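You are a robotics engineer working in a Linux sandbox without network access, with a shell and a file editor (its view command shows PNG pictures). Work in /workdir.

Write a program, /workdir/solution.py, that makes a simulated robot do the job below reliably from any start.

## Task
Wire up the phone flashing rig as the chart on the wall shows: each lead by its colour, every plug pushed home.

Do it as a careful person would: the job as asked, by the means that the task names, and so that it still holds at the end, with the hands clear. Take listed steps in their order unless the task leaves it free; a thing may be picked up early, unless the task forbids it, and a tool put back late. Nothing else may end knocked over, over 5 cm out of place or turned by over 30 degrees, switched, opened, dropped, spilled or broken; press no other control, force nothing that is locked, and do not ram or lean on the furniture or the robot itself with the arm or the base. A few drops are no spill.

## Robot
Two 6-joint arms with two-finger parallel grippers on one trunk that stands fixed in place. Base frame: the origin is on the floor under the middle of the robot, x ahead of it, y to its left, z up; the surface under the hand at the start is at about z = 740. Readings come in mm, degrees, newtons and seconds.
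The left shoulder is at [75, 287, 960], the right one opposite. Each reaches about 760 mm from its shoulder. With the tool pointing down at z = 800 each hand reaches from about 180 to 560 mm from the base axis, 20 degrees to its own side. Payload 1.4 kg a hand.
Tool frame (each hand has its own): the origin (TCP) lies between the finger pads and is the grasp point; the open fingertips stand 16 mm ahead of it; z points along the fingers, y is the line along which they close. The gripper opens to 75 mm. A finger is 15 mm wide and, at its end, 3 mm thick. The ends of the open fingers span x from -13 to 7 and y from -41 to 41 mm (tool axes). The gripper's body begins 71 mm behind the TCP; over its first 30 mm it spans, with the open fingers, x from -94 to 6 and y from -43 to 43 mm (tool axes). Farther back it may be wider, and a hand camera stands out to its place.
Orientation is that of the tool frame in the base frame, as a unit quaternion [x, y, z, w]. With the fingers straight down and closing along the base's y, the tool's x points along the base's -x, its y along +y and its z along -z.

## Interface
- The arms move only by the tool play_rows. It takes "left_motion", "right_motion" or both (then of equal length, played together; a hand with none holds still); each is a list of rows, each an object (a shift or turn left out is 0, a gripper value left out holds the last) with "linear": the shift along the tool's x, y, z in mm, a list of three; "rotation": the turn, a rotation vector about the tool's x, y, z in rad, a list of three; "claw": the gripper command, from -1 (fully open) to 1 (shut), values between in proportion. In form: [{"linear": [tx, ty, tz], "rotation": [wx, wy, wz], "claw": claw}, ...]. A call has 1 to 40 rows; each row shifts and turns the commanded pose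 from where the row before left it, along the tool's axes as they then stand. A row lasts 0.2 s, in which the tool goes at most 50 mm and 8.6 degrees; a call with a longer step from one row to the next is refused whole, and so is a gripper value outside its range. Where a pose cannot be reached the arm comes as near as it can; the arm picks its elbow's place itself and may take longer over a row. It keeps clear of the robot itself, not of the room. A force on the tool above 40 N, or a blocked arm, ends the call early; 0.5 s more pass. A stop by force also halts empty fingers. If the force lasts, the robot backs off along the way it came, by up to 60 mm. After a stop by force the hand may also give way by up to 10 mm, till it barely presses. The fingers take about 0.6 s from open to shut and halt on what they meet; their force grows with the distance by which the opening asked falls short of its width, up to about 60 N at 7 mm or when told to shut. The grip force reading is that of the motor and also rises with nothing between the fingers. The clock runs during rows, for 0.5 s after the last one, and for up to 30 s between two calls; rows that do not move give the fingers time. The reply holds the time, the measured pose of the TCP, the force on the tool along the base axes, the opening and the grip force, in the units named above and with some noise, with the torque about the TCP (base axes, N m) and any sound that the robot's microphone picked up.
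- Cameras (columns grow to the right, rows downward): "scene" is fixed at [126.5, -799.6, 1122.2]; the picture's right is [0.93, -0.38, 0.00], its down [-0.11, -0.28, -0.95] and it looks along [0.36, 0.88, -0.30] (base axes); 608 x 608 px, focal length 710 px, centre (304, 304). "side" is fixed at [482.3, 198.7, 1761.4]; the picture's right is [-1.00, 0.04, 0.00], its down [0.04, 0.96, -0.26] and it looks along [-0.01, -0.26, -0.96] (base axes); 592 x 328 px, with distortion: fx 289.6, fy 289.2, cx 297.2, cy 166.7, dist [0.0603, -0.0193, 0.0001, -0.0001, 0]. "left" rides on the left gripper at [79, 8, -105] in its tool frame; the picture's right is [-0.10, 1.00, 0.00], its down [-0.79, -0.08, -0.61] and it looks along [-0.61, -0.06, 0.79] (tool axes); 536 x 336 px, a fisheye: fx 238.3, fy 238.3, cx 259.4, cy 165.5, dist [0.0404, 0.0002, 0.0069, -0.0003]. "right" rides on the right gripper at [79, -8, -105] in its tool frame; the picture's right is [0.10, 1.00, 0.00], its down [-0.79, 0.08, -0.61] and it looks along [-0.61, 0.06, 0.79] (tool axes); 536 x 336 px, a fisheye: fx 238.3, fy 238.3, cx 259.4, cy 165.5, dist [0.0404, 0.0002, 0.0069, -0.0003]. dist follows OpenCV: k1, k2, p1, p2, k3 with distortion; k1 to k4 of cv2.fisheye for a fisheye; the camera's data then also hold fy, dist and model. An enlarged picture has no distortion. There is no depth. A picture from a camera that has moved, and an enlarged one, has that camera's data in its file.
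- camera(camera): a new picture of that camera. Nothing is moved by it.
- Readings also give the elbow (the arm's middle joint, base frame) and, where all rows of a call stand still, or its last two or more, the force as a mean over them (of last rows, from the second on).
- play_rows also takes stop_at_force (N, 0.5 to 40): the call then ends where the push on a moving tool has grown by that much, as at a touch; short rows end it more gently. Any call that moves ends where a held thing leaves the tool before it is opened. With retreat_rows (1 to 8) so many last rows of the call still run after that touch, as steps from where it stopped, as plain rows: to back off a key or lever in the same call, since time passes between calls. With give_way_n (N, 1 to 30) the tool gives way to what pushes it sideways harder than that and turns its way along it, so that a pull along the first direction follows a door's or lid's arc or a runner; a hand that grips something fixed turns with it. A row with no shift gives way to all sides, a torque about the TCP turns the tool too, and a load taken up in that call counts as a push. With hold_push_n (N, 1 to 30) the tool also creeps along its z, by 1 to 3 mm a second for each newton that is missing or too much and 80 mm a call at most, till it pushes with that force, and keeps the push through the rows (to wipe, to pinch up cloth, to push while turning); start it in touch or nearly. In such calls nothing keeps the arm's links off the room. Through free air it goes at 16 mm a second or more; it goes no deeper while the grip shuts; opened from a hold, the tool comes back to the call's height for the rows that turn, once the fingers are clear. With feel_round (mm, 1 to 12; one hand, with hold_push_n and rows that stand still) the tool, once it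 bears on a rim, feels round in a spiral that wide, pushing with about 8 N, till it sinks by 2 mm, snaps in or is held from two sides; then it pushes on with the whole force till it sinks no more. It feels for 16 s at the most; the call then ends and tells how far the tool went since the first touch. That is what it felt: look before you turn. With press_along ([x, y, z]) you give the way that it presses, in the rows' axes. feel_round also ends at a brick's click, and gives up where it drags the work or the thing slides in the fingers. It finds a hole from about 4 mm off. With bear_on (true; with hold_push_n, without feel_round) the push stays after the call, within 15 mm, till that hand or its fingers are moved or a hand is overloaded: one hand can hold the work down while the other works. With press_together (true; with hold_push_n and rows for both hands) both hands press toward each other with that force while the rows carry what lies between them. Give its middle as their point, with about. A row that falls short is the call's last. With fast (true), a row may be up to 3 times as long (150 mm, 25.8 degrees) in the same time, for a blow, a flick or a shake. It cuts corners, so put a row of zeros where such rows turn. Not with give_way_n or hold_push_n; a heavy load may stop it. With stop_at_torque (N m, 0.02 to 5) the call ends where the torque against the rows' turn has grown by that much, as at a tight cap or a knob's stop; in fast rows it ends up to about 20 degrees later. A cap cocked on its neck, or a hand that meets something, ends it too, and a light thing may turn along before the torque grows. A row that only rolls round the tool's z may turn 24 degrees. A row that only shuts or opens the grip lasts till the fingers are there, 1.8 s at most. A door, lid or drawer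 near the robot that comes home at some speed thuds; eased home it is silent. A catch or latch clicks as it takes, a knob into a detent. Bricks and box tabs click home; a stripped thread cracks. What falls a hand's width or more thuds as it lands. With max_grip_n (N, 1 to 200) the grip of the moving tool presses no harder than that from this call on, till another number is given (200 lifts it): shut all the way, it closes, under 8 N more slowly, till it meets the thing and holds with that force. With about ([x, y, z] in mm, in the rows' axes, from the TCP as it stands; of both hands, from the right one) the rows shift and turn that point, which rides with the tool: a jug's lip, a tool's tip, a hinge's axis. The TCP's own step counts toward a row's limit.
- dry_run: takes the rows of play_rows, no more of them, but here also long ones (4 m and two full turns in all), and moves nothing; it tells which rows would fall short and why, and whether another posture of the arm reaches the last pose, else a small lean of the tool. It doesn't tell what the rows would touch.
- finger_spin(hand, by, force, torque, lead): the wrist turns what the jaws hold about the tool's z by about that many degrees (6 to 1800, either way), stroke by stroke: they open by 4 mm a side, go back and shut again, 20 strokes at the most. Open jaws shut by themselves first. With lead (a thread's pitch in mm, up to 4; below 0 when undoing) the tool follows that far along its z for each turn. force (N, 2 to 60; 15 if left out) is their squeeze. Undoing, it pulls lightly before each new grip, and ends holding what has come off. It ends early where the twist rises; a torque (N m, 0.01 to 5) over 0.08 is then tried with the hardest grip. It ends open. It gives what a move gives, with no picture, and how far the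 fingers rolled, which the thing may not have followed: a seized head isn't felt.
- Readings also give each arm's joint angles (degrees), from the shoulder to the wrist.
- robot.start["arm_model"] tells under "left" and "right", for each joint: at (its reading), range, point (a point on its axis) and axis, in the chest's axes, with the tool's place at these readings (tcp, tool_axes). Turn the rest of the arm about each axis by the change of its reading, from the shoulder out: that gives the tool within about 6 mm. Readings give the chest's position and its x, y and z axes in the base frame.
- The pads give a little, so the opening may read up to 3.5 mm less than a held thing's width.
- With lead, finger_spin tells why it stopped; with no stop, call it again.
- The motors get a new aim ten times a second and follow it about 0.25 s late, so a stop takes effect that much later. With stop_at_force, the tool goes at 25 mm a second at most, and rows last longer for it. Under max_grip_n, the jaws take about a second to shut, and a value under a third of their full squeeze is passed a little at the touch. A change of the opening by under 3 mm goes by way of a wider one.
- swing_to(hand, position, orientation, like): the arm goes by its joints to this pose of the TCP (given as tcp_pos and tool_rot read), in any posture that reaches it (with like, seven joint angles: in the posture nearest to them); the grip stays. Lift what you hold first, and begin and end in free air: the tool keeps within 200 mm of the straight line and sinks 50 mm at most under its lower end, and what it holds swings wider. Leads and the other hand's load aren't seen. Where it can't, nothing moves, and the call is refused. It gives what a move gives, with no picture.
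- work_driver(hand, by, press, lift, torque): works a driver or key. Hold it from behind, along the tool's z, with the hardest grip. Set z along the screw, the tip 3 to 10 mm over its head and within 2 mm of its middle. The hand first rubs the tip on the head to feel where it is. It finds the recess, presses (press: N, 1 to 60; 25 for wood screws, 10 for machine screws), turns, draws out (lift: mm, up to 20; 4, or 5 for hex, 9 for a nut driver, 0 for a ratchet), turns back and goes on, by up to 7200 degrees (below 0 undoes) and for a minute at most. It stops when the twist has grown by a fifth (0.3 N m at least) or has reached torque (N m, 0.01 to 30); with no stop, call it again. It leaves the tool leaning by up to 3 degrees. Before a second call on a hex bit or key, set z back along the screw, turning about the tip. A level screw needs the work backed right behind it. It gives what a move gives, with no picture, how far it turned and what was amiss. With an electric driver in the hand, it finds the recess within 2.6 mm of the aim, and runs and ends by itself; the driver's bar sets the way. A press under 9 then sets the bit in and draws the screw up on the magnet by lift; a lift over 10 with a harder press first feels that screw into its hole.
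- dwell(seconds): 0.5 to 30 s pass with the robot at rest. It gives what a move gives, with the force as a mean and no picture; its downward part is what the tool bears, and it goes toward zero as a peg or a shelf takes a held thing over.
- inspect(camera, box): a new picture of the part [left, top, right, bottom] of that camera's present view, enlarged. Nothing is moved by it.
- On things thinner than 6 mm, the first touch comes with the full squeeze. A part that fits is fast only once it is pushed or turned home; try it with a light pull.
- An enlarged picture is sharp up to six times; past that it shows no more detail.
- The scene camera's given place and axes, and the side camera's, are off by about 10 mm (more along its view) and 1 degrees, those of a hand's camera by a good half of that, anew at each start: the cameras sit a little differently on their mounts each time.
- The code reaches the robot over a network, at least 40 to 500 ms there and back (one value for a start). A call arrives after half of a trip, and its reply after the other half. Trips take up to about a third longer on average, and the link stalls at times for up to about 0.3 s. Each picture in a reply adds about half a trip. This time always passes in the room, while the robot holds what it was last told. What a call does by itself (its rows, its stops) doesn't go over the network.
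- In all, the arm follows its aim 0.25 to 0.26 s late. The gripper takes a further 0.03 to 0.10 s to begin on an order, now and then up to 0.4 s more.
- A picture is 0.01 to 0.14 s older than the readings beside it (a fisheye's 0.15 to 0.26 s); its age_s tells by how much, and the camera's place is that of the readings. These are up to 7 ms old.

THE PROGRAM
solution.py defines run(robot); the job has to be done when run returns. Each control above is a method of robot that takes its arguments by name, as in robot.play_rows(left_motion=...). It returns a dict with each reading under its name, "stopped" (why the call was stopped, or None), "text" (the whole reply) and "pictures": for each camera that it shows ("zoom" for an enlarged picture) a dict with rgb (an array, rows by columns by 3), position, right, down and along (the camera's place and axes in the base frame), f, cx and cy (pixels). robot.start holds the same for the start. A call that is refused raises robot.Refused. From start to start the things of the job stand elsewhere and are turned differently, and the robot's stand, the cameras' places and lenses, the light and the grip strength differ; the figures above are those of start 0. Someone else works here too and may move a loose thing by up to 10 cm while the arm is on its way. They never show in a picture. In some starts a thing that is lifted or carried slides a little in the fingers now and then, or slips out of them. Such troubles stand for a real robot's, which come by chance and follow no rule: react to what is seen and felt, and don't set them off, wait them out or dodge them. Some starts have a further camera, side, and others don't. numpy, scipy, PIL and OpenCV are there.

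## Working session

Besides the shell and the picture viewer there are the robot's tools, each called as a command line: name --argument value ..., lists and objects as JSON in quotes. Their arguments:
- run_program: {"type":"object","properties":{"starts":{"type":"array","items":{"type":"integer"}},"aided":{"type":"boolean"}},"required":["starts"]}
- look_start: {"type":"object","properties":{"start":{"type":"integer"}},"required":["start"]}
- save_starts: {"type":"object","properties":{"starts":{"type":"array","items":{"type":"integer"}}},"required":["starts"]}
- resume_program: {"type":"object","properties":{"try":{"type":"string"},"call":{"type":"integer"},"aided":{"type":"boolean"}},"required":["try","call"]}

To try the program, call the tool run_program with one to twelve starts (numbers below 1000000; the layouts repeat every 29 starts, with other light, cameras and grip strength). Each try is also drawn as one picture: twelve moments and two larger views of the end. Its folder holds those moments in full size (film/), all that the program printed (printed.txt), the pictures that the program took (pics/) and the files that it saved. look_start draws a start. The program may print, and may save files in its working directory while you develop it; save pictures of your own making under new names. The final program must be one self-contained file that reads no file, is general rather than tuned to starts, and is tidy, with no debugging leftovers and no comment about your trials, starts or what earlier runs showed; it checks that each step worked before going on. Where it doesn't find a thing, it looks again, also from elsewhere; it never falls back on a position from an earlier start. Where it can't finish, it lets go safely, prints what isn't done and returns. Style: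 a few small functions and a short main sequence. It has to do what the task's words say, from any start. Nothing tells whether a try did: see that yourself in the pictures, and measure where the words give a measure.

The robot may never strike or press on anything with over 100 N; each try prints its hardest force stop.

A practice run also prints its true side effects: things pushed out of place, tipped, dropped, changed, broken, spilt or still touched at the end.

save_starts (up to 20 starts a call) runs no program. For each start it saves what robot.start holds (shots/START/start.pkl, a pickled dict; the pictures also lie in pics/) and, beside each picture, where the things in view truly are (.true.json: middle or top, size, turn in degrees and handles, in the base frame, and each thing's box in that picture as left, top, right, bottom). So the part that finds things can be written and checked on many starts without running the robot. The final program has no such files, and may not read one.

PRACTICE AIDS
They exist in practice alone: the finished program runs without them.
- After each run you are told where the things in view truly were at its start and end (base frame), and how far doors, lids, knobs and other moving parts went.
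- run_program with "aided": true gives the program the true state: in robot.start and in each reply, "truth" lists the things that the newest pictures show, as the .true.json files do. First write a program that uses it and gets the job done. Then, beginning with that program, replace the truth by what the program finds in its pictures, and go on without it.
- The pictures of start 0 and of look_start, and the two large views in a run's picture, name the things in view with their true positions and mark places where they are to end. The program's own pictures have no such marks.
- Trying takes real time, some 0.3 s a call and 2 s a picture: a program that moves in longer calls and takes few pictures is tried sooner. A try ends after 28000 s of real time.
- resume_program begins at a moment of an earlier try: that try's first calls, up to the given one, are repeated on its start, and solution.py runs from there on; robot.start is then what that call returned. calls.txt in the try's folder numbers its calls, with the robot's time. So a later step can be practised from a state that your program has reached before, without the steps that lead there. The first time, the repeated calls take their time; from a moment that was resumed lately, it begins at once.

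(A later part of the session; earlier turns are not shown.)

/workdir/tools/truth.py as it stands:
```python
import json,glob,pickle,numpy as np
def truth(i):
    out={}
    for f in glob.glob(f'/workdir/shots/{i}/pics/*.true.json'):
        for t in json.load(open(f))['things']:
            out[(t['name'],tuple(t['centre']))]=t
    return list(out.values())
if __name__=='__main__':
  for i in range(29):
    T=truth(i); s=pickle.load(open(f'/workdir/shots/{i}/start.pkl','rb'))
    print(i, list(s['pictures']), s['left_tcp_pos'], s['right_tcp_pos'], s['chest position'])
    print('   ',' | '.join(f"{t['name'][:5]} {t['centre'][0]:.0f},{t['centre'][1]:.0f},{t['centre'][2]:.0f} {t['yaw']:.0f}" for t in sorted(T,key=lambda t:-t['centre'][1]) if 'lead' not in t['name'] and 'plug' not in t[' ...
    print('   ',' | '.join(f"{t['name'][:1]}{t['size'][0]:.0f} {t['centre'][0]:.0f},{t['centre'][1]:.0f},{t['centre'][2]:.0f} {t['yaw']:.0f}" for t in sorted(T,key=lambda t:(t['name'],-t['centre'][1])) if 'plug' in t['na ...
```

```bash
cd /workdir && cat src/i_insert.py
```

```text
# ---------------------------------------------------------------- plugging in

def resight(rig, hand, name, reaches):
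    """Update a box's pose from a new picture of its panel; tells whether the panel showed."""
    picture = hand.zoom(panel_outline(name, rig.boxes[name], 5))
    place = fit_panel(picture, name, rig.boxes[name], 2, reaches)
    log('panel', hand, picture, name, place)
    note('panel', None if place is None else twist(inverse(rig.boxes[name]) @ place), getattr(picture, 'note', 0))
    if place is not None:
        rig.boxes[name] = place
    return place is not None


def track_box(rig, hand, name):
    """Make sure from a safe height where the box stands, as someone may have moved it."""
    if not resight(rig, hand, name, (12, 4, 2)):
        rough = find_panel(hand.look(), name, level(rig.boxes[name]), 110)
        place = None if rough is None else sight_box(hand, name, level(rough), 36)
        note('refound', None if place is None else twist(inverse(rig.boxes[name]) @ place))
        if place is None:
            raise Trouble(f'the {name} cannot be seen')
        rig.boxes[name] = level(place)


def before(rig, socket, held, gap, rise=0):
    """The tool's pose with the held plug's tip at this gap from the socket, aimed a little upward as the wrist gives under a push."""
    return rig.place(socket) @ pose((-gap, 0, rise), (0, -2.5, 0)) @ pose((-socket.kind.tip, 0, 0)) @ inverse(held)


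def state(what, rig, hand, socket, held):
    note(what, twist(inverse(rig.place(socket)) @ hand.pose() @ held), hand.reading('force'), hand.reading('torque'), hand.reading('finger_gap'))


def carry(rig, hand, socket, held):
    """Take the held plug to above its socket. A lead's first plug is hoisted on the way: that draws its other end
    out from under the leads that are already plugged in, which it would otherwise hook."""
    hand.tow(shifted(hand.pose(), (0, 0, 60)))
    inward = (before(rig, socket, held, 120) - hand.pose())[:2, 3]
    hand.tow(shifted(hand.pose(), (*inward * min(1, 60 / np.linalg.norm(inward)), CLEAR - hand.pose()[2, 3])))
    if partner(socket) not in rig.filled:
        side = rig.outward(socket)
        hand.tow(upright(360, rig.place(socket)[1, 3] + 90 * side, 45 * side, 950) @ inverse(held))
        state('hoisted', rig, hand, socket, held)
    goal = before(rig, socket, held, 45)
    hand.tow(shifted(goal, (0, 0, CLEAR - goal[2, 3])))
    hand.move(shifted(goal, (0, 0, CLEAR - goal[2, 3])), tries=1)
    state('above', rig, hand, socket, held)
    log('above', hand, hand.look())


def check_hold(rig, hand, socket, held):
    """The plug's pose in the tool's frame, as the camera now shows it."""
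    pictures, tip = [], np.array([socket.kind.tip, 0, 0])
    box = hand.box_round(around(hand.pose() @ held, 20))
    for rise in (16, -5):
        hand.move(before(rig, socket, held, 30, rise), 4)
        if not holds(hand, socket.kind):
            raise Trouble('the plug slipped')
        pictures.append(Picture(hand.enlarge(box), hand.mount))
        log('held', hand, hand.picture(pictures[-1].data), tuple(socket.kind), held)
    seen, score = fit_held(pictures, socket.kind, held)
    change = inverse(held) @ seen
    note('held', twist(change), score)
    if score > 0.4:
        held = held @ (change if abs(twist(change)[4]) > 6 else pose(apply(change, tip) - tip))
    if not 32 < np.degrees(np.arcsin(held[2, 0])) < 62:
        raise Trouble('the plug has turned in the fingers')
    return held


def press(rig, hand, socket, forces):
    """Push the held plug along its socket with one force after another till it snaps in, and let up; tells whether it snapped."""
    place, start, snapped = rig.place(socket), hand.pose(), False
    for force in forces:
        hand.exert(force * place[:3, 0], place[:3, 3])
        snapped = hand.heard('snap')
        note('press', force, snapped, twist(inverse(start) @ hand.pose()), hand.reading('force'), hand.reading('torque'))
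        if snapped or distance(start, hand.pose()) > 12:
            break
    for _ in range(4):
        if np.linalg.norm(hand.reading('force')) > 3.5:
            hand.exert(np.zeros(3), place[:3, 3])
            note('let up', twist(inverse(start) @ hand.pose()), hand.reading('force'), hand.reading('torque'))
    return snapped


def release(rig, hand, socket):
    hand.grip(socket.kind.width + 12)
    hand.move(shifted(hand.pose(), rig.place(socket)[:3, :3] @ (-15, 0, 50)), step=15, tries=1)


def insert(rig, hand, socket, held):
    """Line the held plug up with its socket, feel it in and push it home; tells whether it was heard to snap in."""
    track_box(rig, hand, socket.box)
    hand.travel(before(rig, socket, held, 40, 16), 6)
    for rise in (1.2, 2.5):
        held = check_hold(rig, hand, socket, held)
        sighted = resight(rig, hand, socket.box, (8, 3, 1))
        hand.move(before(rig, socket, held, 18, rise), tries=1)
        hand.move(before(rig, socket, held, 10, rise), 1, tries=2)
        if not (resight(rig, hand, socket.box, (3, 1)) or sighted):
            raise Trouble('the socket cannot be seen')
        for gap in (7, 5, 3, 1.5):
            hand.move(before(rig, socket, held, gap, rise), tries=1)
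        note(f'[cp{CALLS[0]}]'); state('near', rig, hand, socket, held)
        way = rig.place(socket)[:3, 0] @ hand.pose()[:3, :3]
        sank = 'sank' in str(hand.play([{}] * 5, hold_push_n=12, feel_round=3, press_along=way.tolist()))
        note('felt', hand.reading('force'), hand.reply.get('heard'), str(hand.reply['stopped'])[30:70], [line[-20:] for line in hand.reply['text'].splitlines() if 'first touch' in line])
        snapped = hand.heard('snap') or press(rig, hand, socket, (10, 16, 20, 24) if sank else (10,))
        state('after', rig, hand, socket, held)
        if snapped or sank:
            resight(rig, hand, socket.box, (5, 3, 1)); state('seen', rig, hand, socket, held)
            log('home', hand, hand.zoom(around(hand.pose() @ held, 20)), tuple(socket.kind), held, rig.place(socket))
            release(rig, hand, socket)
            return snapped
        log('failed', hand, hand.zoom(around(hand.pose() @ held, 25)), socket, held)
        hand.move(shifted(hand.pose(), -20 * rig.place(socket)[:3, 0]), step=8, tries=1)
    raise Trouble('the plug would not go in')


def connect(rig, socket, failures):
    """Fetch the socket's plug and plug it in; if that fails, lay it back on the table."""
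    plug, hand, grasp = reach_plug(rig, socket, failures)
    tool = hold(socket.kind, grasp)
    rig.call(hand).grip(opening(socket.kind, grasp))
    source = sight_plug(rig, hand, socket, plug, tool) @ tool
    pinch(hand, source)
    if not holds(hand, socket.kind):
        let_go(hand)
        raise Trouble('the fingers did not shut on the plug as they should')
    try:
        carry(rig, hand, socket, squared(inverse(tool)))
        rig.filled[socket] = insert(rig, hand, socket, squared(inverse(tool)))
    except Trouble as trouble:
        note('trouble in insert', trouble, hand.reading('finger_gap'), hand.reading('force'))
        log('trouble', hand, hand.look())
        if hand.reading('finger_gap') > 1:
            hand.travel(shifted(source, (0, 0, 40)))
            set_down(hand, source)
        raise


def seen_seated(rig, hand, socket):
    """How far the plug in this socket stands out from home, or None if none shows there."""
    result = None
    for yaw in (25, -25):
        hand.travel(rig.place(socket) @ aimed((-35, 0, 75), yaw, 35), 6)
        if hand.reading('finger_gap') < 70:
            hand.grip(75)
        if resight(rig, hand, socket.box, (12, 4, 2, 1)):
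            place = rig.place(socket)
            picture = hand.zoom(around(place, 24))
            plug, share = fit_plug([picture], socket.colour, socket.kind, place, (6, 0.3, 0.3, 1, 1, 3), (5, 3, 1, 1), 0.3)
            log('seat', hand, picture, socket, place)
            note('seat', socket.label, twist(inverse(place) @ plug), share)
            if share > 0.35:
                result = -(inverse(place) @ plug)[0, 3]
    return result


def reseat(rig, hand, socket, proud):
    """Grip a plug that stands out of its socket by so many mm, and push it home; tells whether it was heard to snap in."""
    goal = rig.place(socket) @ pose((-proud, 0, 0)) @ hold(socket.kind, GRASPS[0])
    hand.grip(socket.kind.width + 14)
    hand.move(shifted(goal, (0, 0, 25)), 2)
    hand.move(shifted(goal, (0, 0, 8)), tries=1)
    hand.move(goal, 1.5, tries=3)
    hand.play([{'claw': 1}, {}, {}])
    note('reseat', proud, hand.reading('finger_gap'))
    snapped = holds(hand, socket.kind) and press(rig, hand, socket, (10, 16, 20, 24))
    release(rig, hand, socket)
    return snapped


def verify(rig, socket):
    """Look whether the socket's plug is there and home. Push it again if it stands out or was never heard to snap in."""
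    hand = rig.call(rig.plugger(socket))
    proud = seen_seated(rig, hand, socket)
    if proud is None:
        del rig.filled[socket]
    elif proud > 3 or not rig.filled[socket]:
        rig.filled[socket] = reseat(rig, hand, socket, proud) or proud < 1.5
```

```bash
cd /workdir && rm -rf runs/016_* runs/017_* runs/018_* runs/019_* runs/020_*; cat src/e_plug.py; cat tools/lib.py tools/sec.py tools/pick.py
```

```text
# ---------------------------------------------------------------- seeing the plugs
# A plug's frame lies in the middle of its body's front: x along the metal tip, y across its width, z up.
Kind = namedtuple('Kind', 'width height length tip bevel')
BARREL, USB_A, USB_C = Kind(11, 11, 28, 10, 3.2), Kind(17, 10, 27, 10, 0.7), Kind(14, 9, 27, 7, 0.7)
LEAD = Kind(4.5, 4.5, 0, 0, 0)
COLOURS = ('red', 'orange', 'white', 'green')


def strength(rgb, colour):
    """How strongly each pixel shows a lead's colour."""
    r, g, b = np.moveaxis(rgb.astype(np.float32), -1, 0)
    amber = np.minimum(r - g, g - b)
    return {'red': r - 2 * g + b, 'orange': 1.2 * amber + np.minimum(0.8 * r, 4 * amber), 'white': np.minimum(r, b),
            'green': 2 * (g - np.maximum(r, b))}[colour].clip(0)


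def disc(size):
    return cv2.getStructuringElement(cv2.MORPH_ELLIPSE, (size, size))


def block(near, far, half, low, high):
    return np.array(list(product((near, far), (-half, half), (low, high))), float)


class Plan:
    """The table as a picture shows it, seen from above at 1 px a mm, with a map for each lead's colour."""
    LEVEL = TABLE + 5

    def __init__(self, picture, solids, middle, half):
        self.corner, self.eye = np.subtract(middle[:2], half), picture.pose[:3, 3]
        x, y = np.meshgrid(*(low + np.arange(2.0 * size) for low, size in zip(self.corner, half)))
        points = np.dstack([x, y, np.full_like(x, self.LEVEL)])
        rgb, clear = picture.sample(points), np.ones(picture.rgb.shape[:2], np.uint8)
        for place, corners in solids:
            inside = apply(place, np.linspace(corners[:, None], corners[None], 5).reshape(-1, 3))
            inside = inside[apply(inverse(picture.pose), inside)[:, 2] > 20]
            if len(inside):
                cv2.fillConvexPoly(clear, cv2.convexHull(np.int32(picture.project(inside))), 0)
        self.seen = (cv2.remap(clear, np.float32(picture.project(points)), None, cv2.INTER_NEAREST) > 0) & (rgb.max(2) > 45)
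        wood = np.where(self.seen[..., None], rgb, np.median(rgb[self.seen], axis=0) if self.seen.any() else 0)
        wood = cv2.medianBlur(np.uint8(wood), 45)
        self.maps = {colour: self.seen * np.float32(np.clip(
            2.5 * (strength(rgb, colour) - strength(wood, colour)) / (wood[..., 0] + 10.0) - 0.25, 0, 1)) for colour in COLOURS}
        self.rgb = rgb

    def plugs(self, colour, kind):
        """Rough poses of the plugs of that colour and about that shape."""
        bridged = cv2.morphologyEx(self.maps[colour], cv2.MORPH_CLOSE, disc(11))
        shade, found = np.pad(np.where(cv2.dilate(self.others(colour), disc(3)) > 0.4, bridged, self.maps[colour]), 50), []
        thick = cv2.morphologyEx(shade, cv2.MORPH_OPEN, disc(9))
        _, _, stats, middles = cv2.connectedComponentsWithStats(np.uint8(thick > 0.35))
        for column, row in np.int32(middles[1:][stats[1:, cv2.CC_STAT_AREA] > 140]):
            window, middle = shade[row - 48:row + 49, column - 48:column + 49], self.corner + (column - 50, row - 50)
            slant = (middle - self.eye[:2]) / (self.eye[2] - self.LEVEL)
            scores = np.array([cv2.matchTemplate(window, stencil(kind, yaw, slant), cv2.TM_CCORR) for yaw in range(0, 360, 6)])
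            turn, y, x = np.unravel_index(scores.argmax(), scores.shape)
            if scores.max() > 0.55:
                SCORES.append(round(float(scores.max()), 2))
                place = upright(*middle + (x - 12, y - 12), 6 * turn, TABLE + kind.height / 2)
                found.append(place @ pose((kind.length / 2, 0, 0)))
        return found

    def others(self, colour):
        return np.max([self.maps[other] for other in COLOURS if other != colour], axis=0)

    def read(self, shade, points):
        return cv2.remap(np.float32(shade), np.float32(points[None, :, :2] - self.corner), None, cv2.INTER_LINEAR)[0]

    def shows(self, plug):
        return self.read(self.seen, around(plug, 25)).all()

    def clutter(self, colour, place, near, far, half):
        """The area in mm2 that the other leads cover of a strip along a place's x."""
        points = apply(place, list(product(np.arange(near, far), np.arange(-half, half), [0])))
        return np.sum(self.read(self.others(colour), points) > 0.5)

    def follow(self, colour, place, steps):
        """Poses along a lead, every 10 mm backward from this one, as far as it shows."""
        for _ in range(steps):
            turns = [place @ pose(turn=(0, 0, turn)) for turn in range(-24, 25, 4)]
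            scores = [self.read(self.maps[colour], apply(turn, [(-x, y, 0) for x in range(4, 18) for y in (-1, 0, 1)])).mean()
                      for turn in turns]
            if max(scores) < 0.4:
                return
            place = turns[np.argmax(scores)] @ pose((-10, 0, 0))
            yield place
SCORES = []


def stencil(kind, yaw, slant):
    """Weights that answer to a plug's body with its lead behind it and none of its colour beside or before it."""
    def shadow(corners):
        points, mask = apply(upright(0, 0, yaw, 0) @ pose((kind.length / 2, 0, 0)), corners), np.zeros((73, 73), np.uint8)
        cv2.fillConvexPoly(mask, cv2.convexHull(np.int32(16 * (points[:, :2] + points[:, 2:] * slant + 36))), 1, shift=4)
        return mask
    body, lead = shadow(body_corners(kind)), shadow(block(-kind.length - 16, -kind.length, 1.5, 0, 0))
    core, spine = cv2.erode(body, np.ones((3, 3))), shadow(block(-60, 0, 2.5, 0, 0))
    ring = cv2.dilate(body, np.ones((11, 11))) > cv2.dilate(body, np.ones((3, 3))) + cv2.dilate(spine, np.ones((5, 5)))
    parts = ((0.1, core), (0.6, core > spine), (0.3, lead > body), (-0.6, ring), (-0.3, shadow(block(8, 18, 4, 0, 0)) > body))
    return np.float32(sum(weight * part / max(part.sum(), 1) for weight, part in parts))


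def around(plug, margin):
    return apply(plug, block(-14 - margin, margin - 14, margin, -6, 6))


def body_corners(kind):
    half, top = kind.width / 2, kind.height / 2
    return np.array([(x, side * y, up * z) for x in (-0.3, 0.3 - kind.length) for side in (-1, 1) for up in (-1, 1)
                     for y, z in ((half, top - kind.bevel), (half - kind.bevel, top))])


def match_outline(picture, colour, kind, place, reach):
    """Points on the rim of the plug's body, the outward ways from them, and the pixels where its colour ends."""
    corners = body_corners(kind)
    pixels = picture.project(apply(place, corners))
    px_per_mm = picture.data['f'] / np.linalg.norm(place[:3, 3] - picture.pose[:3, 3])
    hull, points, normals = cv2.convexHull(np.float32(pixels), returnPoints=False).ravel(), [], []
    for a, b in zip(hull, np.roll(hull, -1)):
        (dx, dy), length = pixels[b] - pixels[a], np.linalg.norm(pixels[b] - pixels[a])
        for part in np.arange(0.7, length / px_per_mm - 0.6, 0.7) * px_per_mm / length:
            points.append(corners[a] + part * (corners[b] - corners[a]))
            normals.append((dy / length, -dx / length))
    points, normals = np.array(points), np.array(normals)
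    steps = np.arange(-reach - 0.3, reach + 0.3, 0.05) * px_per_mm
    lines = picture.project(apply(place, points))[:, None] + steps[:, None] * normals[:, None]
    shade = cv2.GaussianBlur(strength(picture.rgb, colour), (0, 0), 1)
    profiles = cv2.remap(shade, np.float32(lines), None, cv2.INTER_LINEAR, borderMode=cv2.BORDER_REPLICATE)
    drops = cv2.blur(profiles[:, :-12] - profiles[:, 12:], (3, 1))
    sharp = drops.max(1) > 0.3 * np.percentile(drops.max(1), 75) + 4
    ends = lines[np.arange(len(lines)), drops.argmax(1) + 6]
    picture.debug = ends[sharp]
    return points[sharp], normals[sharp], ends[sharp], px_per_mm, len(points)


def fit_plug(pictures, colour, kind, guess, doubts, reaches=(4, 2, 1, 1), slack=0.6):
    """The plug's pose from its outline, and the share of the outline that fits. The doubts are those of the guess.
    Shade and gloss may widen or narrow each outline a little, and each picture may be off by its slack."""
    middle, values = pose((-kind.length / 2, 0, 0)), np.zeros(6 + 4 * len(pictures))

    def placed(values):
        return guess @ middle @ nudge(values) @ inverse(middle)

    def misses(values):
        return np.concatenate([
            (((picture.project(apply(placed(values), points)) - ends) / px_per_mm + own[:2] + own[2:] * normals) * normals).sum(1)
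            for picture, (points, normals, ends, px_per_mm, _), own in zip(pictures, matches, values[6:].reshape(-1, 4))]) / 0.25
    for reach in reaches:
        matches = [match_outline(picture, colour, kind, placed(values), reach) for picture in pictures]
        if any(len(points) < 10 for points, *_ in matches):
            return guess, 0
        values, left = settle(misses, values, np.r_[doubts, [slack, slack, slack / 2, slack / 2] * len(pictures)] / 4, 5)
    return placed(values), np.sum(np.abs(left) < 2) / sum(count for *_, count in matches)


def plug_edges(kind):
    """Short pieces of the edges that show from behind a held plug: its rear face, its front's top, its sleeve's end."""
    half, top, bevel = kind.width / 2, kind.height / 2, kind.bevel
    roof = np.array([(half, top - bevel), (half - bevel, top), (bevel - half, top), (-half, top - bevel)])
    circle = [(np.cos(angle), np.sin(angle)) for angle in np.linspace(0, 2 * np.pi, 9)]
    rims = ((0.5 - kind.length, np.r_[roof, -roof, roof[:1]]), (-0.5, roof), (-kind.length - 11, 2.8 * np.array(circle)))
    pieces = []
    for x, rim in rims:
        for a, b in zip(rim, rim[1:]):
            ends = np.linspace((x, *a), (x, *b), round(np.linalg.norm(b - a) / 3.5) + 1)
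            pieces += [np.linspace(c, d, 6)[1:-1] for c, d in zip(ends, ends[1:])]
    return np.array(pieces)


def fit_held(pictures, kind, guess):
    """The pose of the plug between the fingers, where it may sit higher or lower and pitched, and how well that fits.
    The pictures show it against different backgrounds; only edges that are in all of them count."""
    images = [cv2.GaussianBlur(np.log(np.float32(picture.rgb) + 20), (0, 0), 1) for picture in pictures]
    pieces, rear = plug_edges(kind), pose((-kind.length, 0, 0))

    def fitness(place):
        pixels = pictures[0].project(apply(place, pieces))
        along = pixels[:, -1:] - pixels[:, :1]
        across = 3 * along[..., ::-1] * (1, -1) / np.linalg.norm(along, axis=2, keepdims=True)
        sides = np.array([[cv2.remap(image, np.float32(pixels + side * across), None, cv2.INTER_LINEAR) for image in images]
                          for side in (-1, 1)])
        return np.tanh(np.linalg.norm(np.mean(sides[0] - sides[1], axis=2), axis=2).min(0) / 0.25).mean()
    best = np.zeros(3)
    for steps in (((-0.5, 0.5), np.arange(-7, 7.1, 0.4), np.arange(-15, 15.1, 1.5)), np.outer((0.3, 0.15, 0.5), np.arange(-2, 3))):
        tries = best + list(product(*steps))
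        places = [guess @ rear @ pose((0, y, z), (0, pitch, 0)) @ inverse(rear) for y, z, pitch in tries]
        scores = np.array([fitness(place) for place in places]) - 0.006 * np.abs(tries[:, 2])
        best = tries[scores.argmax()]
    return places[scores.argmax()], scores.max()

import glob,pickle,sys,json
sys.path.insert(0,'/workdir/tools')
exec(''.join(open(p).read() for p in sorted(glob.glob('/workdir/src/[a-y]_*.py'))).replace('@ATLAS@',open('/workdir/src/atlas.txt').read()))
from tile import tile
from truth import truth
np.set_printoptions(precision=1,suppress=True,linewidth=200)
NAMES={'current meter':'meter','bench supply':'supply','phone cradle':'cradle','flashing unit':'flasher'}
def true_box(start,name):
    t=[t for t in truth(start%29) if NAMES.get(t['name'])==name]
    return upright(*t[0]['centre'][:2],t[0]['yaw']+90)@pose((-BOXES[name].depth/2,0,0)) if t else None

def load(run):
    run=[r for r in sorted(glob.glob('/workdir/runs/*')) if r.endswith(run) or r.endswith(run.replace('_','_start'))][-1]
    L=pickle.load(open(f'{run}/log.pkl','rb'))
    for e in L['log']:
        if e['data']['rgb'].ndim<3: e['data']['rgb']=cv2.imdecode(e['data']['rgb'],1)[...,::-1].copy()
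    return L
import sys,glob,re
# sec.py RUN label [nth,nth]
f=[r for r in sorted(glob.glob('/workdir/runs/*')) if r.endswith(sys.argv[1].replace('_','_start'))][-1]
S=[s for s in open(f+'/notes.txt').read().split('=====')[1:] if sys.argv[2] in s.split('\n')[0]]
pick=[int(x) for x in sys.argv[3].split(',')] if len(sys.argv)>3 else range(len(S))
for i in pick: print('##',sys.argv[1],'\n'.join(re.sub(r' +',' ',l).replace(', ',',').replace('[ ','[')[:200] for l in S[i].splitlines() if not l.startswith('bear')))
import sys; sys.path.insert(0,'/workdir/tools')
from lib import *
ims=[]
for spec in sys.argv[3:]:
    run,idx=spec.split(':'); L=load(run)
    for i in map(int,idx.split(',')):
        e=L['log'][i]; im=np.clip(255*(e['data']['rgb']/255.)**.7,0,255).astype(np.uint8)[::-1,::-1,::-1].copy()
        cv2.putText(im,f"{run[4:]}/{i} {e['tag']}",(5,30),0,1,(255,255,0),2); ims.append(im)
tile(ims,'/workdir/view/p.png',int(sys.argv[1]),int(sys.argv[2]))
```

```bash
cd /workdir && cat src/c_face.py src/d_calib.py; python3 tools/story.py 021
```

```text
# ---------------------------------------------------------------- seeing the boxes
# A box's frame lies at the foot of its front panel, in the middle: x into the box, y to the left, z up.
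PANEL_MIDDLE = np.array([0, 0, 55])


def panel_grid(scale, side=0, rim=0):
    """The points of a panel's picture at so many px a mm, with margins in mm."""
    y, z = np.meshgrid(70 + side - (np.arange(round((140 + 2 * side) * scale)) + 0.5) / scale,
                       110 + rim - (np.arange(round((92 + 2 * rim) * scale)) + 0.5) / scale)
    return np.dstack([0 * y, y, z])


def detail(grey, scale):
    grey = grey.astype(np.float32)
    return cv2.GaussianBlur(grey, (0, 0), max(0.6, 0.25 * scale)) - cv2.GaussianBlur(grey, (0, 0), 2.5 * scale)


def seen_print(picture, place, grid, scale):
    return detail(np.log(picture.sample(apply(place, grid))[..., :2].mean(2) + 25), scale)


def known_print(name, scale):
    ink = np.float32([0, 1, 0.6])[PANELS[name]] * BOXES[name].ink
    return detail(cv2.resize(ink, None, fx=scale / 2, fy=scale / 2,
                             interpolation=cv2.INTER_AREA if scale < 2 else cv2.INTER_LINEAR), scale)


def search_panel(picture, name, guess, side, rim, variants):
    """Slide a panel's print over the picture, on planes near the guess; gives the best match and its pose."""
    rows, columns = np.nonzero(PANELS[name])
    top, left = rows.min() // 2, columns.min() // 2
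    template = known_print(name, 1)[top:rows.max() // 2 + 1, left:columns.max() // 2 + 1]
    grid, best = panel_grid(1, side, rim), (0, guess)
    sight = apply(guess, PANEL_MIDDLE) - picture.pose[:3, 3]
    for farther, roll, yaw in variants:
        place = shifted(guess, sight * farther / sight[0]) @ pose(PANEL_MIDDLE, (roll, 0, yaw)) @ pose(-PANEL_MIDDLE)
        scores = cv2.matchTemplate(seen_print(picture, place, grid, 1), template, cv2.TM_CCOEFF_NORMED)
        _, score, _, (column, row) = cv2.minMaxLoc(scores[top:top + 2 * rim + 1, left:left + 2 * side + 1])
        if score > best[0]:
            best = score, place @ pose((0, side - column, rim - row))
    return best


def patch_corners(name, template):
    """Where the print has 12 mm squares with edges both ways."""
    strength = cv2.cornerMinEigenVal(template, 40)
    trim = cv2.dilate(np.uint8(PANELS[name] == 2), np.ones((25, 25), np.uint8))
    return [(row - 24, column - 24) for row in range(24, 345, 16) for column in range(24, 537, 24)
            if strength[row, column] > 0.08 * strength.max() and not trim[row // 2, column // 2]]


def match_patches(picture, place, template, corners, reach):
    """Points of the print, and the pixels at which the picture shows them."""
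    seen, pairs = seen_print(picture, place, panel_grid(4, reach, reach), 4), []
    for row, column in corners:
        scores = cv2.matchTemplate(seen[row:row + 48 + 8 * reach, column:column + 48 + 8 * reach],
                                   template[row:row + 48, column:column + 48], cv2.TM_CCOEFF_NORMED)
        _, score, _, (x, y) = cv2.minMaxLoc(scores)
        if score > 0.7 and 0 < min(x, y) and max(x, y) < 8 * reach:
            fine = [(a - c) / (2 * (a - 2 * b + c) - 1e-9) for a, b, c in (scores[y, x - 1:x + 2], scores[y - 1:y + 2, x])]
            point = np.array([0, 64 - column / 4, 104 - row / 4])
            pairs.append((point, point + (0, reach - (x + fine[0]) / 4, reach - (y + fine[1]) / 4)))
    points, found = np.reshape(pairs, (-1, 2, 3)).transpose(1, 0, 2)
    return points, picture.project(apply(place, found))


def fit_panel(picture, name, guess, doubt, reaches=(4, 2, 1)):
    """The box's pose from its print, or None. The guess's turn is trusted to within doubt degrees."""
    template, place = known_print(name, 4), guess
    corners = patch_corners(name, template)
    px_per_mm = picture.data['f'] / np.linalg.norm(guess[:3, 3] - picture.pose[:3, 3])
    for reach in reaches:
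        points, pixels = match_patches(picture, place, template, corners, reach)
        if len(points) < 8:
            return None

        def misses(six):
            return (picture.project(apply(guess @ nudge(six), points)) - pixels).ravel() / (0.15 * px_per_mm)
        six, left = settle(misses, twist(inverse(guess) @ place), [100] * 3 + [doubt] * 3)
        place = guess @ nudge(six)
    good = np.hypot(*left.reshape(-1, 2).T) < 2
    picture.note = (int(good.sum()), len(points), len(corners))
    return place if good.sum() >= max(8, 0.6 * len(points)) and np.ptp(points[good, 1]) > 20 else None


def find_panel(picture, name, guess, spread):
    """A rough pose of a box that stands within about spread mm of the guess, or None."""
    depths = [x for x in range(-72, 73, 12) if abs(x) <= spread]
    score, place = search_panel(picture, name, guess, spread + 10, 45, product(depths, (-4, 0, 4), (-12, 0, 12)))
    for size in (1, 0.5):
        steps = [(-size * step, 0, size * step) for step in (7, 2, 6)]
        score, place = search_panel(picture, name, place, 10, 10, product(*steps))
    picture.score = score
    return place if score > 0.45 else None


def panel_outline(name, place, margin):
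    half, top = BOXES[name].width / 2 + margin, BOXES[name].height + margin
    return apply(place, [(0, y, z) for y in (-half, half) for z in (15 - margin, top)])


# ---------------------------------------------------------------- calibration
FINGERTIPS = np.array([[3.5, -41.4, 16.0], [3.5, 41.4, 16.0]])
Sighting = namedtuple('Sighting', 'hand joints slack name box')


def rest(hand):
    hand.travel(aimed((370, 400 * hand.sign, 960), 20 * hand.sign, 50))


def see_fingertips(hand):
    """Where the open fingertips show in the hand's camera, against two stretches of wall: x/z and y/z of each."""
    greys = []
    for yaw, tilt in ((15, 60), (30, 70)):
        hand.move(aimed((380, 400 * hand.sign, 980), yaw * hand.sign, tilt))
        picture = hand.picture(hand.enlarge((160, 70, 360, 270)))
        log('tips', hand, picture)
        greys.append(cv2.GaussianBlur(picture.rgb.max(2), (0, 0), 1))
    grey = np.max(greys, axis=0)
    _, labels, stats, _ = cv2.connectedComponentsWithStats(np.uint8(grey < 0.55 * np.percentile(grey, 70)))
    fingers = np.isin(labels, [i for i in np.unique(labels[-1]) if i and stats[i, cv2.CC_STAT_AREA] > 3000])
    tops = np.where(fingers.any(0), fingers.argmax(0), len(grey))
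    tips = []
    for columns in np.array_split(np.arange(len(tops)), 2):
        top = tops[columns].min()
        tips.append((columns[tops[columns] <= top + 2].mean(), top))
    return (np.array(tips) - (picture.data['cx'], picture.data['cy'])) / picture.data['f']


def sight_box(hand, name, guess, spread):
    """Look closely at a box's panel; gives its pose, or None."""
    picture = hand.zoom(panel_outline(name, guess, spread / 2 + 10))
    rough = find_panel(picture, name, guess, spread)
    place = None if rough is None else fit_panel(picture, name, rough, 15)
    log('sight', hand, picture, name, place)
    return place


def view_of(box, yaw=0, tilt=50, lean=0):
    """A pose from which the panel shows just below the fingertips."""
    return box @ aimed(PANEL_MIDDLE, yaw, tilt, lean) @ pose((-9, 0, -120))


def level(place):
    return upright(place[0, 3], place[1, 3], heading(place))


def calibrate(hands, sightings, boxes):
    """Fit the joints' offsets, the cameras' mounts and the boxes' places to all that was seen."""
    names, middle = sorted({s.name for s in sightings}), pose(PANEL_MIDDLE)

    def misses(values):
        places = {name: upright(*three) for name, three in zip(names, values[24:].reshape(-1, 3))}
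        parts = []
        for hand, own in zip(hands, values[:24].reshape(2, 12)):
            mount = hand.nominal_mount @ nudge(own)
            tips = apply(inverse(mount), FINGERTIPS)
            parts.append((tips[:, :2] / tips[:, 2:] - hand.tips).ravel() / 0.002)
            for s in (s for s in sightings if s.hand is hand):
                seen = hand.forward(s.joints + own[6:])[0] @ s.slack @ mount @ s.box
                parts.append(twist(inverse(places[s.name] @ middle) @ seen @ middle) / (2.5, 3, 2, 0.5, 0.7, 0.5))
        return np.concatenate(parts)
    start = [(*twist(inverse(hand.nominal_mount) @ hand.mount), *hand.offsets) for hand in hands]
    start += [(*boxes[name][:2, 3], heading(boxes[name])) for name in names]
    doubts = [9, 9, 9, 0.8, 0.8, 0.8, 1, 1.2, 1.2, 5, 3, 3] * 2 + [1e4] * 3 * len(names)
    values, left = settle(misses, np.concatenate(start), doubts, 4)
    for hand, own in zip(hands, values[:24].reshape(2, 12)):
        hand.mount, hand.offsets = hand.nominal_mount @ nudge(own), own[6:]
    boxes.update({name: upright(*three) for name, three in zip(names, values[24:].reshape(-1, 3))})


def search_boxes(hand, names):
    """Rough poses of these boxes, from wide pictures."""
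    found = {}
    for y in (130, 30, 230):
        hand.move(aimed((380, y * hand.sign, 900), 0, 50))
        picture = hand.look()
        for name in set(names) - set(found):
            place = find_panel(picture, name, upright(500, 255 - 170 * list(BOXES).index(name), 0), 180)
            if place is not None:
                found[name] = level(place)
        if len(found) == len(names):
            return found
    raise Trouble(f'the {" and the ".join(set(names) - set(found))} could not be found')


def survey(hands):
    """Find the four boxes, and calibrate both arms on them."""
    views = ((1, 0, 50, 0, 0), (0, 0, 50, 0, 0), (0, 30, 45, 15, 0), (0, -25, 38, -15, 0), (0, 0, 45, 0, 90),
             (1, -30, 55, 10, 0), (1, 25, 45, -15, 0), (2, -15, 45, 0, 0), (1, -10, 35, 0, 70))
    boxes, sightings = {}, []
    for hand in hands:
        hand.tips = see_fingertips(hand)
    calibrate(hands, sightings, boxes)
    for hand in hands:
        names = list(BOXES)[::hand.sign][:3]
        boxes.update(search_boxes(hand, [name for name in names if name not in boxes]))
        for index, yaw, tilt, lean, back in views:
            name = names[index]
            hand.move(view_of(boxes[name], yaw * hand.sign, tilt, lean * hand.sign) @ pose((0, 0, -back)))
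            place = sight_box(hand, name, boxes[name], 36)
            if place is not None:
                slack = inverse(hand.forward(hand.joints())[0]) @ hand.read_pose()
                sightings.append(Sighting(hand, hand.joints(), slack, name, inverse(hand.pose() @ hand.mount) @ place))
                calibrate(hands, sightings, boxes)
        rest(hand)
    return boxes

## 0 | IN@133 s | DC@202 s | POWER@272 s | USB@349 SANK s10 | DATA@433 s | PHONE@521 s | OUT@617 s | BATTERY@690 t t t !lead is caught | BATTERY@754 relayL t t t !lead is caught | BATTERY@856 relayL !plug no longer shows where i | check@920 | BATTERY@1012 relayL t t t !lead is caught | BATTERY@1118 relayB !plug no longer shows where i | BATTERY@1181 relayB !plug no longer shows where i | check@1244 | BATTERY@1336 relayB !plug no longer shows where i | BATTERY@1406 relayB !plug no longer shows where i | BATTERY@1467 relayB
## 1 | IN@124 s | DC@184 s | POWER@252 s | USB@324 t t t !lead is caught | USB@377 t t t !lead is caught | USB@429 relayL t t t !lead is caught | DATA@519 s | PHONE@590 s | OUT@676 !plug no longer shows where i | OUT@701 relayL s | BATTERY@796 t t t !lead is caught | BATTERY@852 relayB t t t !lead is caught | BATTERY@941 relayL t t t !lead is caught | check@1027 reseat | USB@1125 relayL t t t !lead is caught | USB@1217 relayL t t t !lead is caught | USB@1299 relayL t s | BATTERY@1405 relayB t t t !lead is caught | BATTERY@1494 relayL
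## 3 | IN@139 t t t !lead is caught | IN@196 relayL t t t !lead is caught | IN@235 !its plug was not found | DC@293 THUD t !plug slipped | DC@378 norelay !its plug lies out of reach | DC@394 relayL !plug no longer shows where i | POWER@446 s | USB@517 s | DATA@591 s | PHONE@663 s | OUT@732 t t t !lead is caught | OUT@792 t t t !lead is caught | OUT@850 relayL 40N !right hand was stopped: stop | BATTERY@888 s | check@953 | IN@1013 !its plug was not found | IN@1066 !its plug was not found | IN@1112 !its plug was not found | DC@1159 relayL s | OUT@1263 relayL t t t !lead is caught | OUT@1366 relayL t t t !lead is caught | OUT@1471 relayL
## 4 | IN@130 s | DC@199 s | POWER@269 s | USB@346 s | DATA@423 F s | PHONE@539 s | OUT@605 !plug no longer shows where i | OUT@643 relayL t t t !lead is caught | OUT@695 relayL t t SANK | BATTERY@842 t t t !lead is caught | BATTERY@905 relayL !its plug was not found | BATTERY@1001 !its plug was not found | check@1047 reseat s16 | BATTERY@1154 relayL t t t !lead is caught | BATTERY@1279 relayL t t t !lead is caught | BATTERY@1375 relayL POP !its plug was not found | check@1486
## 6 | IN@134 s | DC@213 t t t !lead is caught | DC@275 t t t t !lead is caught | DC@332 relayL t t t !lead is caught | POWER@428 s | USB@500 t s | DATA@579 s | PHONE@658 t t t t !lead is caught | PHONE@722 relayB F s | OUT@864 relayB t t t !lead is caught | OUT@910 F !plug has turned in fingers | OUT@1027 relayL t t t !lead is caught | BATTERY@1066 t t t !lead is caught | BATTERY@1121 s | check@1193 | DC@1274 relayL 40N !left hand was stopped: stopp | DC@1317 relayL t t s | OUT@1431 relayL
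## 7 | IN@131 s | DC@203 t t t !lead is caught | DC@269 relayL t t t t !lead is caught | DC@358 relayL s | POWER@464 s | USB@537 F SANK | DATA@670 F F !plug would not go in | DATA@827 relayL s | PHONE@928 s | OUT@997 t t t !lead is caught | OUT@1053 !plug no longer shows where i | OUT@1073 relayL refound s | BATTERY@1183 t t t !lead is caught | BATTERY@1244 t t t !lead is caught | BATTERY@1297 relayL t F s | check@1435
## 12 | IN@125 s | DC@192 s | POWER@260 s | USB@335 s | DATA@408 s | PHONE@477 s | OUT@561 40N s | BATTERY@627 s | check@706
## 15 | IN@134 s | DC@210 s | POWER@291 s | USB@369 SANK s16 | DATA@457 s | PHONE@537 s | OUT@623 s | BATTERY@696 t t t !lead is caught | BATTERY@756 s | check@824 | IN@937 !its plug was not found | IN@983 !its plug was not found | IN@1026 !its plug was not found | check@1069 | IN@1163 !its plug was not found | IN@1213 !its plug was not found | IN@1258 !its plug was not found | check@1304
## 19 | IN@137 s | DC@205 s | POWER@280 relayB t t t !lead is caught | POWER@325 s | USB@397 s | DATA@485 relayL s | PHONE@602 s | OUT@698 s | BATTERY@771 s | check@847 | IN@957 !its plug was not found | IN@1008 !its plug was not found | IN@1054 relayL t t t !lead is caught | check@1083 | IN@1174 !its plug was not found | IN@1225 relayL !left hand is held back | IN@1275 relayL 40N !left hand was stopped: stopp | check@1331
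## 20 | IN@128 s | DC@192 s | POWER@265 s | USB@337 s | DATA@405 s | PHONE@483 s | OUT@563 t t t !lead is caught | OUT@624 refound s | BATTERY@689 t t t !lead is caught | BATTERY@755 relayL t t t !lead is caught | BATTERY@854 relayL t t t !lead is caught | check@948 | IN@1031 !plug no longer shows where i | IN@1048 !plug no longer shows where i | IN@1066 relayL !plug no longer shows where i | BATTERY@1116 relayL t t t !lead is caught | BATTERY@1217 relayB t t t !lead is caught | BATTERY@1313 relayB t t t !lead is caught | check@1413 | IN@1486 relayL
## 25 | IN@125 s | DC@183 s | POWER@246 s | USB@316 t t t !lead is caught | USB@370 relayL t t t !lead is caught | USB@459 relayL t t t !lead is caught | DATA@547 s | PHONE@611 F F !plug would not go in | PHONE@772 relayB THUD s | OUT@875 s | BATTERY@940 F s | check@1045 | USB@1128 relayL t t t !lead is caught | USB@1221 relayL t t t !lead is caught | USB@1309 relayL !gap | check@1381 | USB@1462 relayB
## 26 | IN@134 s | DC@205 s | POWER@273 !gap | POWER@317 t t t !lead is caught | POWER@374 relayL t t t t !lead is caught | USB@469 s | DATA@535 s | PHONE@608 t t t t t THUD !right hand was stopped: stop | PHONE@657 relayB !its plug was not found | PHONE@751 !its plug was not found | OUT@793 !its plug was not found | OUT@837 !its plug was not found | OUT@883 !its plug was not found | BATTERY@930 s | check@1007 | IN@1080 !its plug was not found | IN@1126 !its plug was not found | IN@1168 !its plug was not found | POWER@1211 relayL t t t !lead is caught | POWER@1305 relayL t t t !lead is caught | POWER@1404 relayB t t t !lead is caught | PHONE@1445 relayL
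```

```bash
cd /workdir && python3 tools/sec.py 021_20 OUT; python3 tools/sec.py 021_7 OUT 0; python3 tools/pick.py 4 400 021_20:109,110,111,112,113,114 021_7:147,148,149,150,151,152
```

```text
## 021_20  meter OUT t=563.4 real=1426 cpu=93
[cp347] [109 examine] examine left [(0.8,11)] [409.1 254.4 745.3 -0.5 -0.2 77.7]
way ('left',(45,-10,0,0)) clutter 138
[110 high] [111 low] found [-5.2 -1. 0.2] guess [411.1 253.9 741.9] fit [411.6 253.8 741.7 -2. 1. 77. ] 0.65
down [-2.3 -5.6 -0.7 0.9 -0.4 -0.6] [1.7,-1.4,7.6]
[112 down] gap 9.3 [1.0,-0.9,6.3]
STOP 373 stopped in row 2 (left hand): the force on the tool changed by as much as was asked; the commanded pose now li
tow [414.1 216.7 817.5] [368.4 179.8 890. ] [0.2,2.0,-0.2]
STOP 374 stopped in row 1 (left hand): the force on the tool changed by as much as was asked; the commanded pose now li
tow [416.2 215.6 822.2] [368.4 179.8 890. ] [0.8,0.1,-1.3]
STOP 375 stopped in row 1 (left hand): the force on the tool changed by as much as was asked; the commanded pose now li
tow [417.2 213.6 825.5] [368.4 179.8 890. ] [0.5,0.1,-0.5]
trouble in insert the lead is caught 9.2 [0.5,0.1,-0.5]
[113 trouble] TROUBLE the lead is caught
## 021_20  meter OUT t=624.8 real=1613 cpu=96
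[cp393] [115 examine] examine left [(0.92,11)] [427. 254.1 744.9 -0.8 -0.1 37.5]
way ('left',(45,0,0,0)) clutter 0
[116 high] [117 low] found [1.2 -0.6 0.6] guess [427.4 253.6 746.3] fit [426.4 253.5 745.6 -0.4 -0.1 37.9] 0.7
down [1.1 -0.6 1.3 -0.2 -0.4 0. ] [-2.2,0.2,4.2]
[118 down] gap 9.5 [-1.4,0.0,2.9]
hoisted [-130.5 109.8 175.5 -0.6 0. 36.3] [-0.8,-0.2,-0.6] [0.01,-0.05,0.03] 9.5
above [-54.8 -0.4 105.3 -0.1 -2.3 -0.3] [-0.3,0.0,0.8] [0.01,0.04,-0.03] 9.5
[119 above] panel None 0
refound [-28.7 -12.6 -1.7 -0.2 0.1 6.3]
[122 held] [123 held] held [-0. -0.5 1.8 0. 0. 0. ] 0.67
panel [0.1 1.3 1.8 0.2 -0.4 0.5] (45,48,92)
panel [-0.4 0.4 -0.2 0.1 -0.1 -0.2] (40,41,92)
[cp433] near [-12.3 0.6 1.3 -0. -2.4 -0. ] [-0.3,0.8,1.2] [0.03,-0.02,0.05] 9.5
felt [-0.4,-0.2,0.2] snap it sank and bears again,or is held from ['uch: [6.4,2.7,1.6]']
after [-0.6 0.4 -0.6 0.4 1.1 -3.1] [-0.4,-0.2,0.2] [0.02,0.01,0.01] 9.5
panel [0.1 0.4 -0. -0.1 -0.1 -0. ] (39,40,92)
seen [-0.5 -0.1 -0.6 0.5 1.1 -3.1] [-0.4,-0.2,0.2] [0.02,0.01,0.01] 9.5
[127 home] 
## 021_7  meter OUT t=997.9 real=2407 cpu=110
[cp603] [147 examine] examine left [(0.81,11)] [422.6 241.3 745.5 -0.1 -0.3 93.8]
way ('left',(45,-20,0,0)) clutter 126
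[148 high] [149 low] found [4.1 0.7 -0. ] guess [420.4 241.2 748.2] fit [420.3 240.8 746.8 0.3 2.1 93.7] 0.64
down [0.1 -3.2 1.7 0.7 -0.5 -0.6] [-0.1,0.7,2.5]
[150 down] gap 9.5 [1.3,-0.4,1.3]
STOP 623 stopped in row 4 (left hand): the force on the tool changed by as much as was asked; the commanded pose now li
tow [438.9 157.2 873. ] [417.7 160.8 890. ] [0.6,-0.6,0.0]
STOP 624 stopped in row 1 (left hand): the force on the tool changed by as much as was asked; the commanded pose now li
tow [438.2 154.7 874.3] [417.7 160.8 890. ] [1.4,0.2,-0.7]
STOP 625 stopped in row 1 (left hand): the force on the tool changed by as much as was asked; the commanded pose now li
tow [436.7 152.9 875. ] [417.7 160.8 890. ] [2.4,-0.9,-1.5]
trouble in insert the lead is caught 9.5 [2.4,-0.9,-1.5]
[151 trouble] TROUBLE the lead is caught
```

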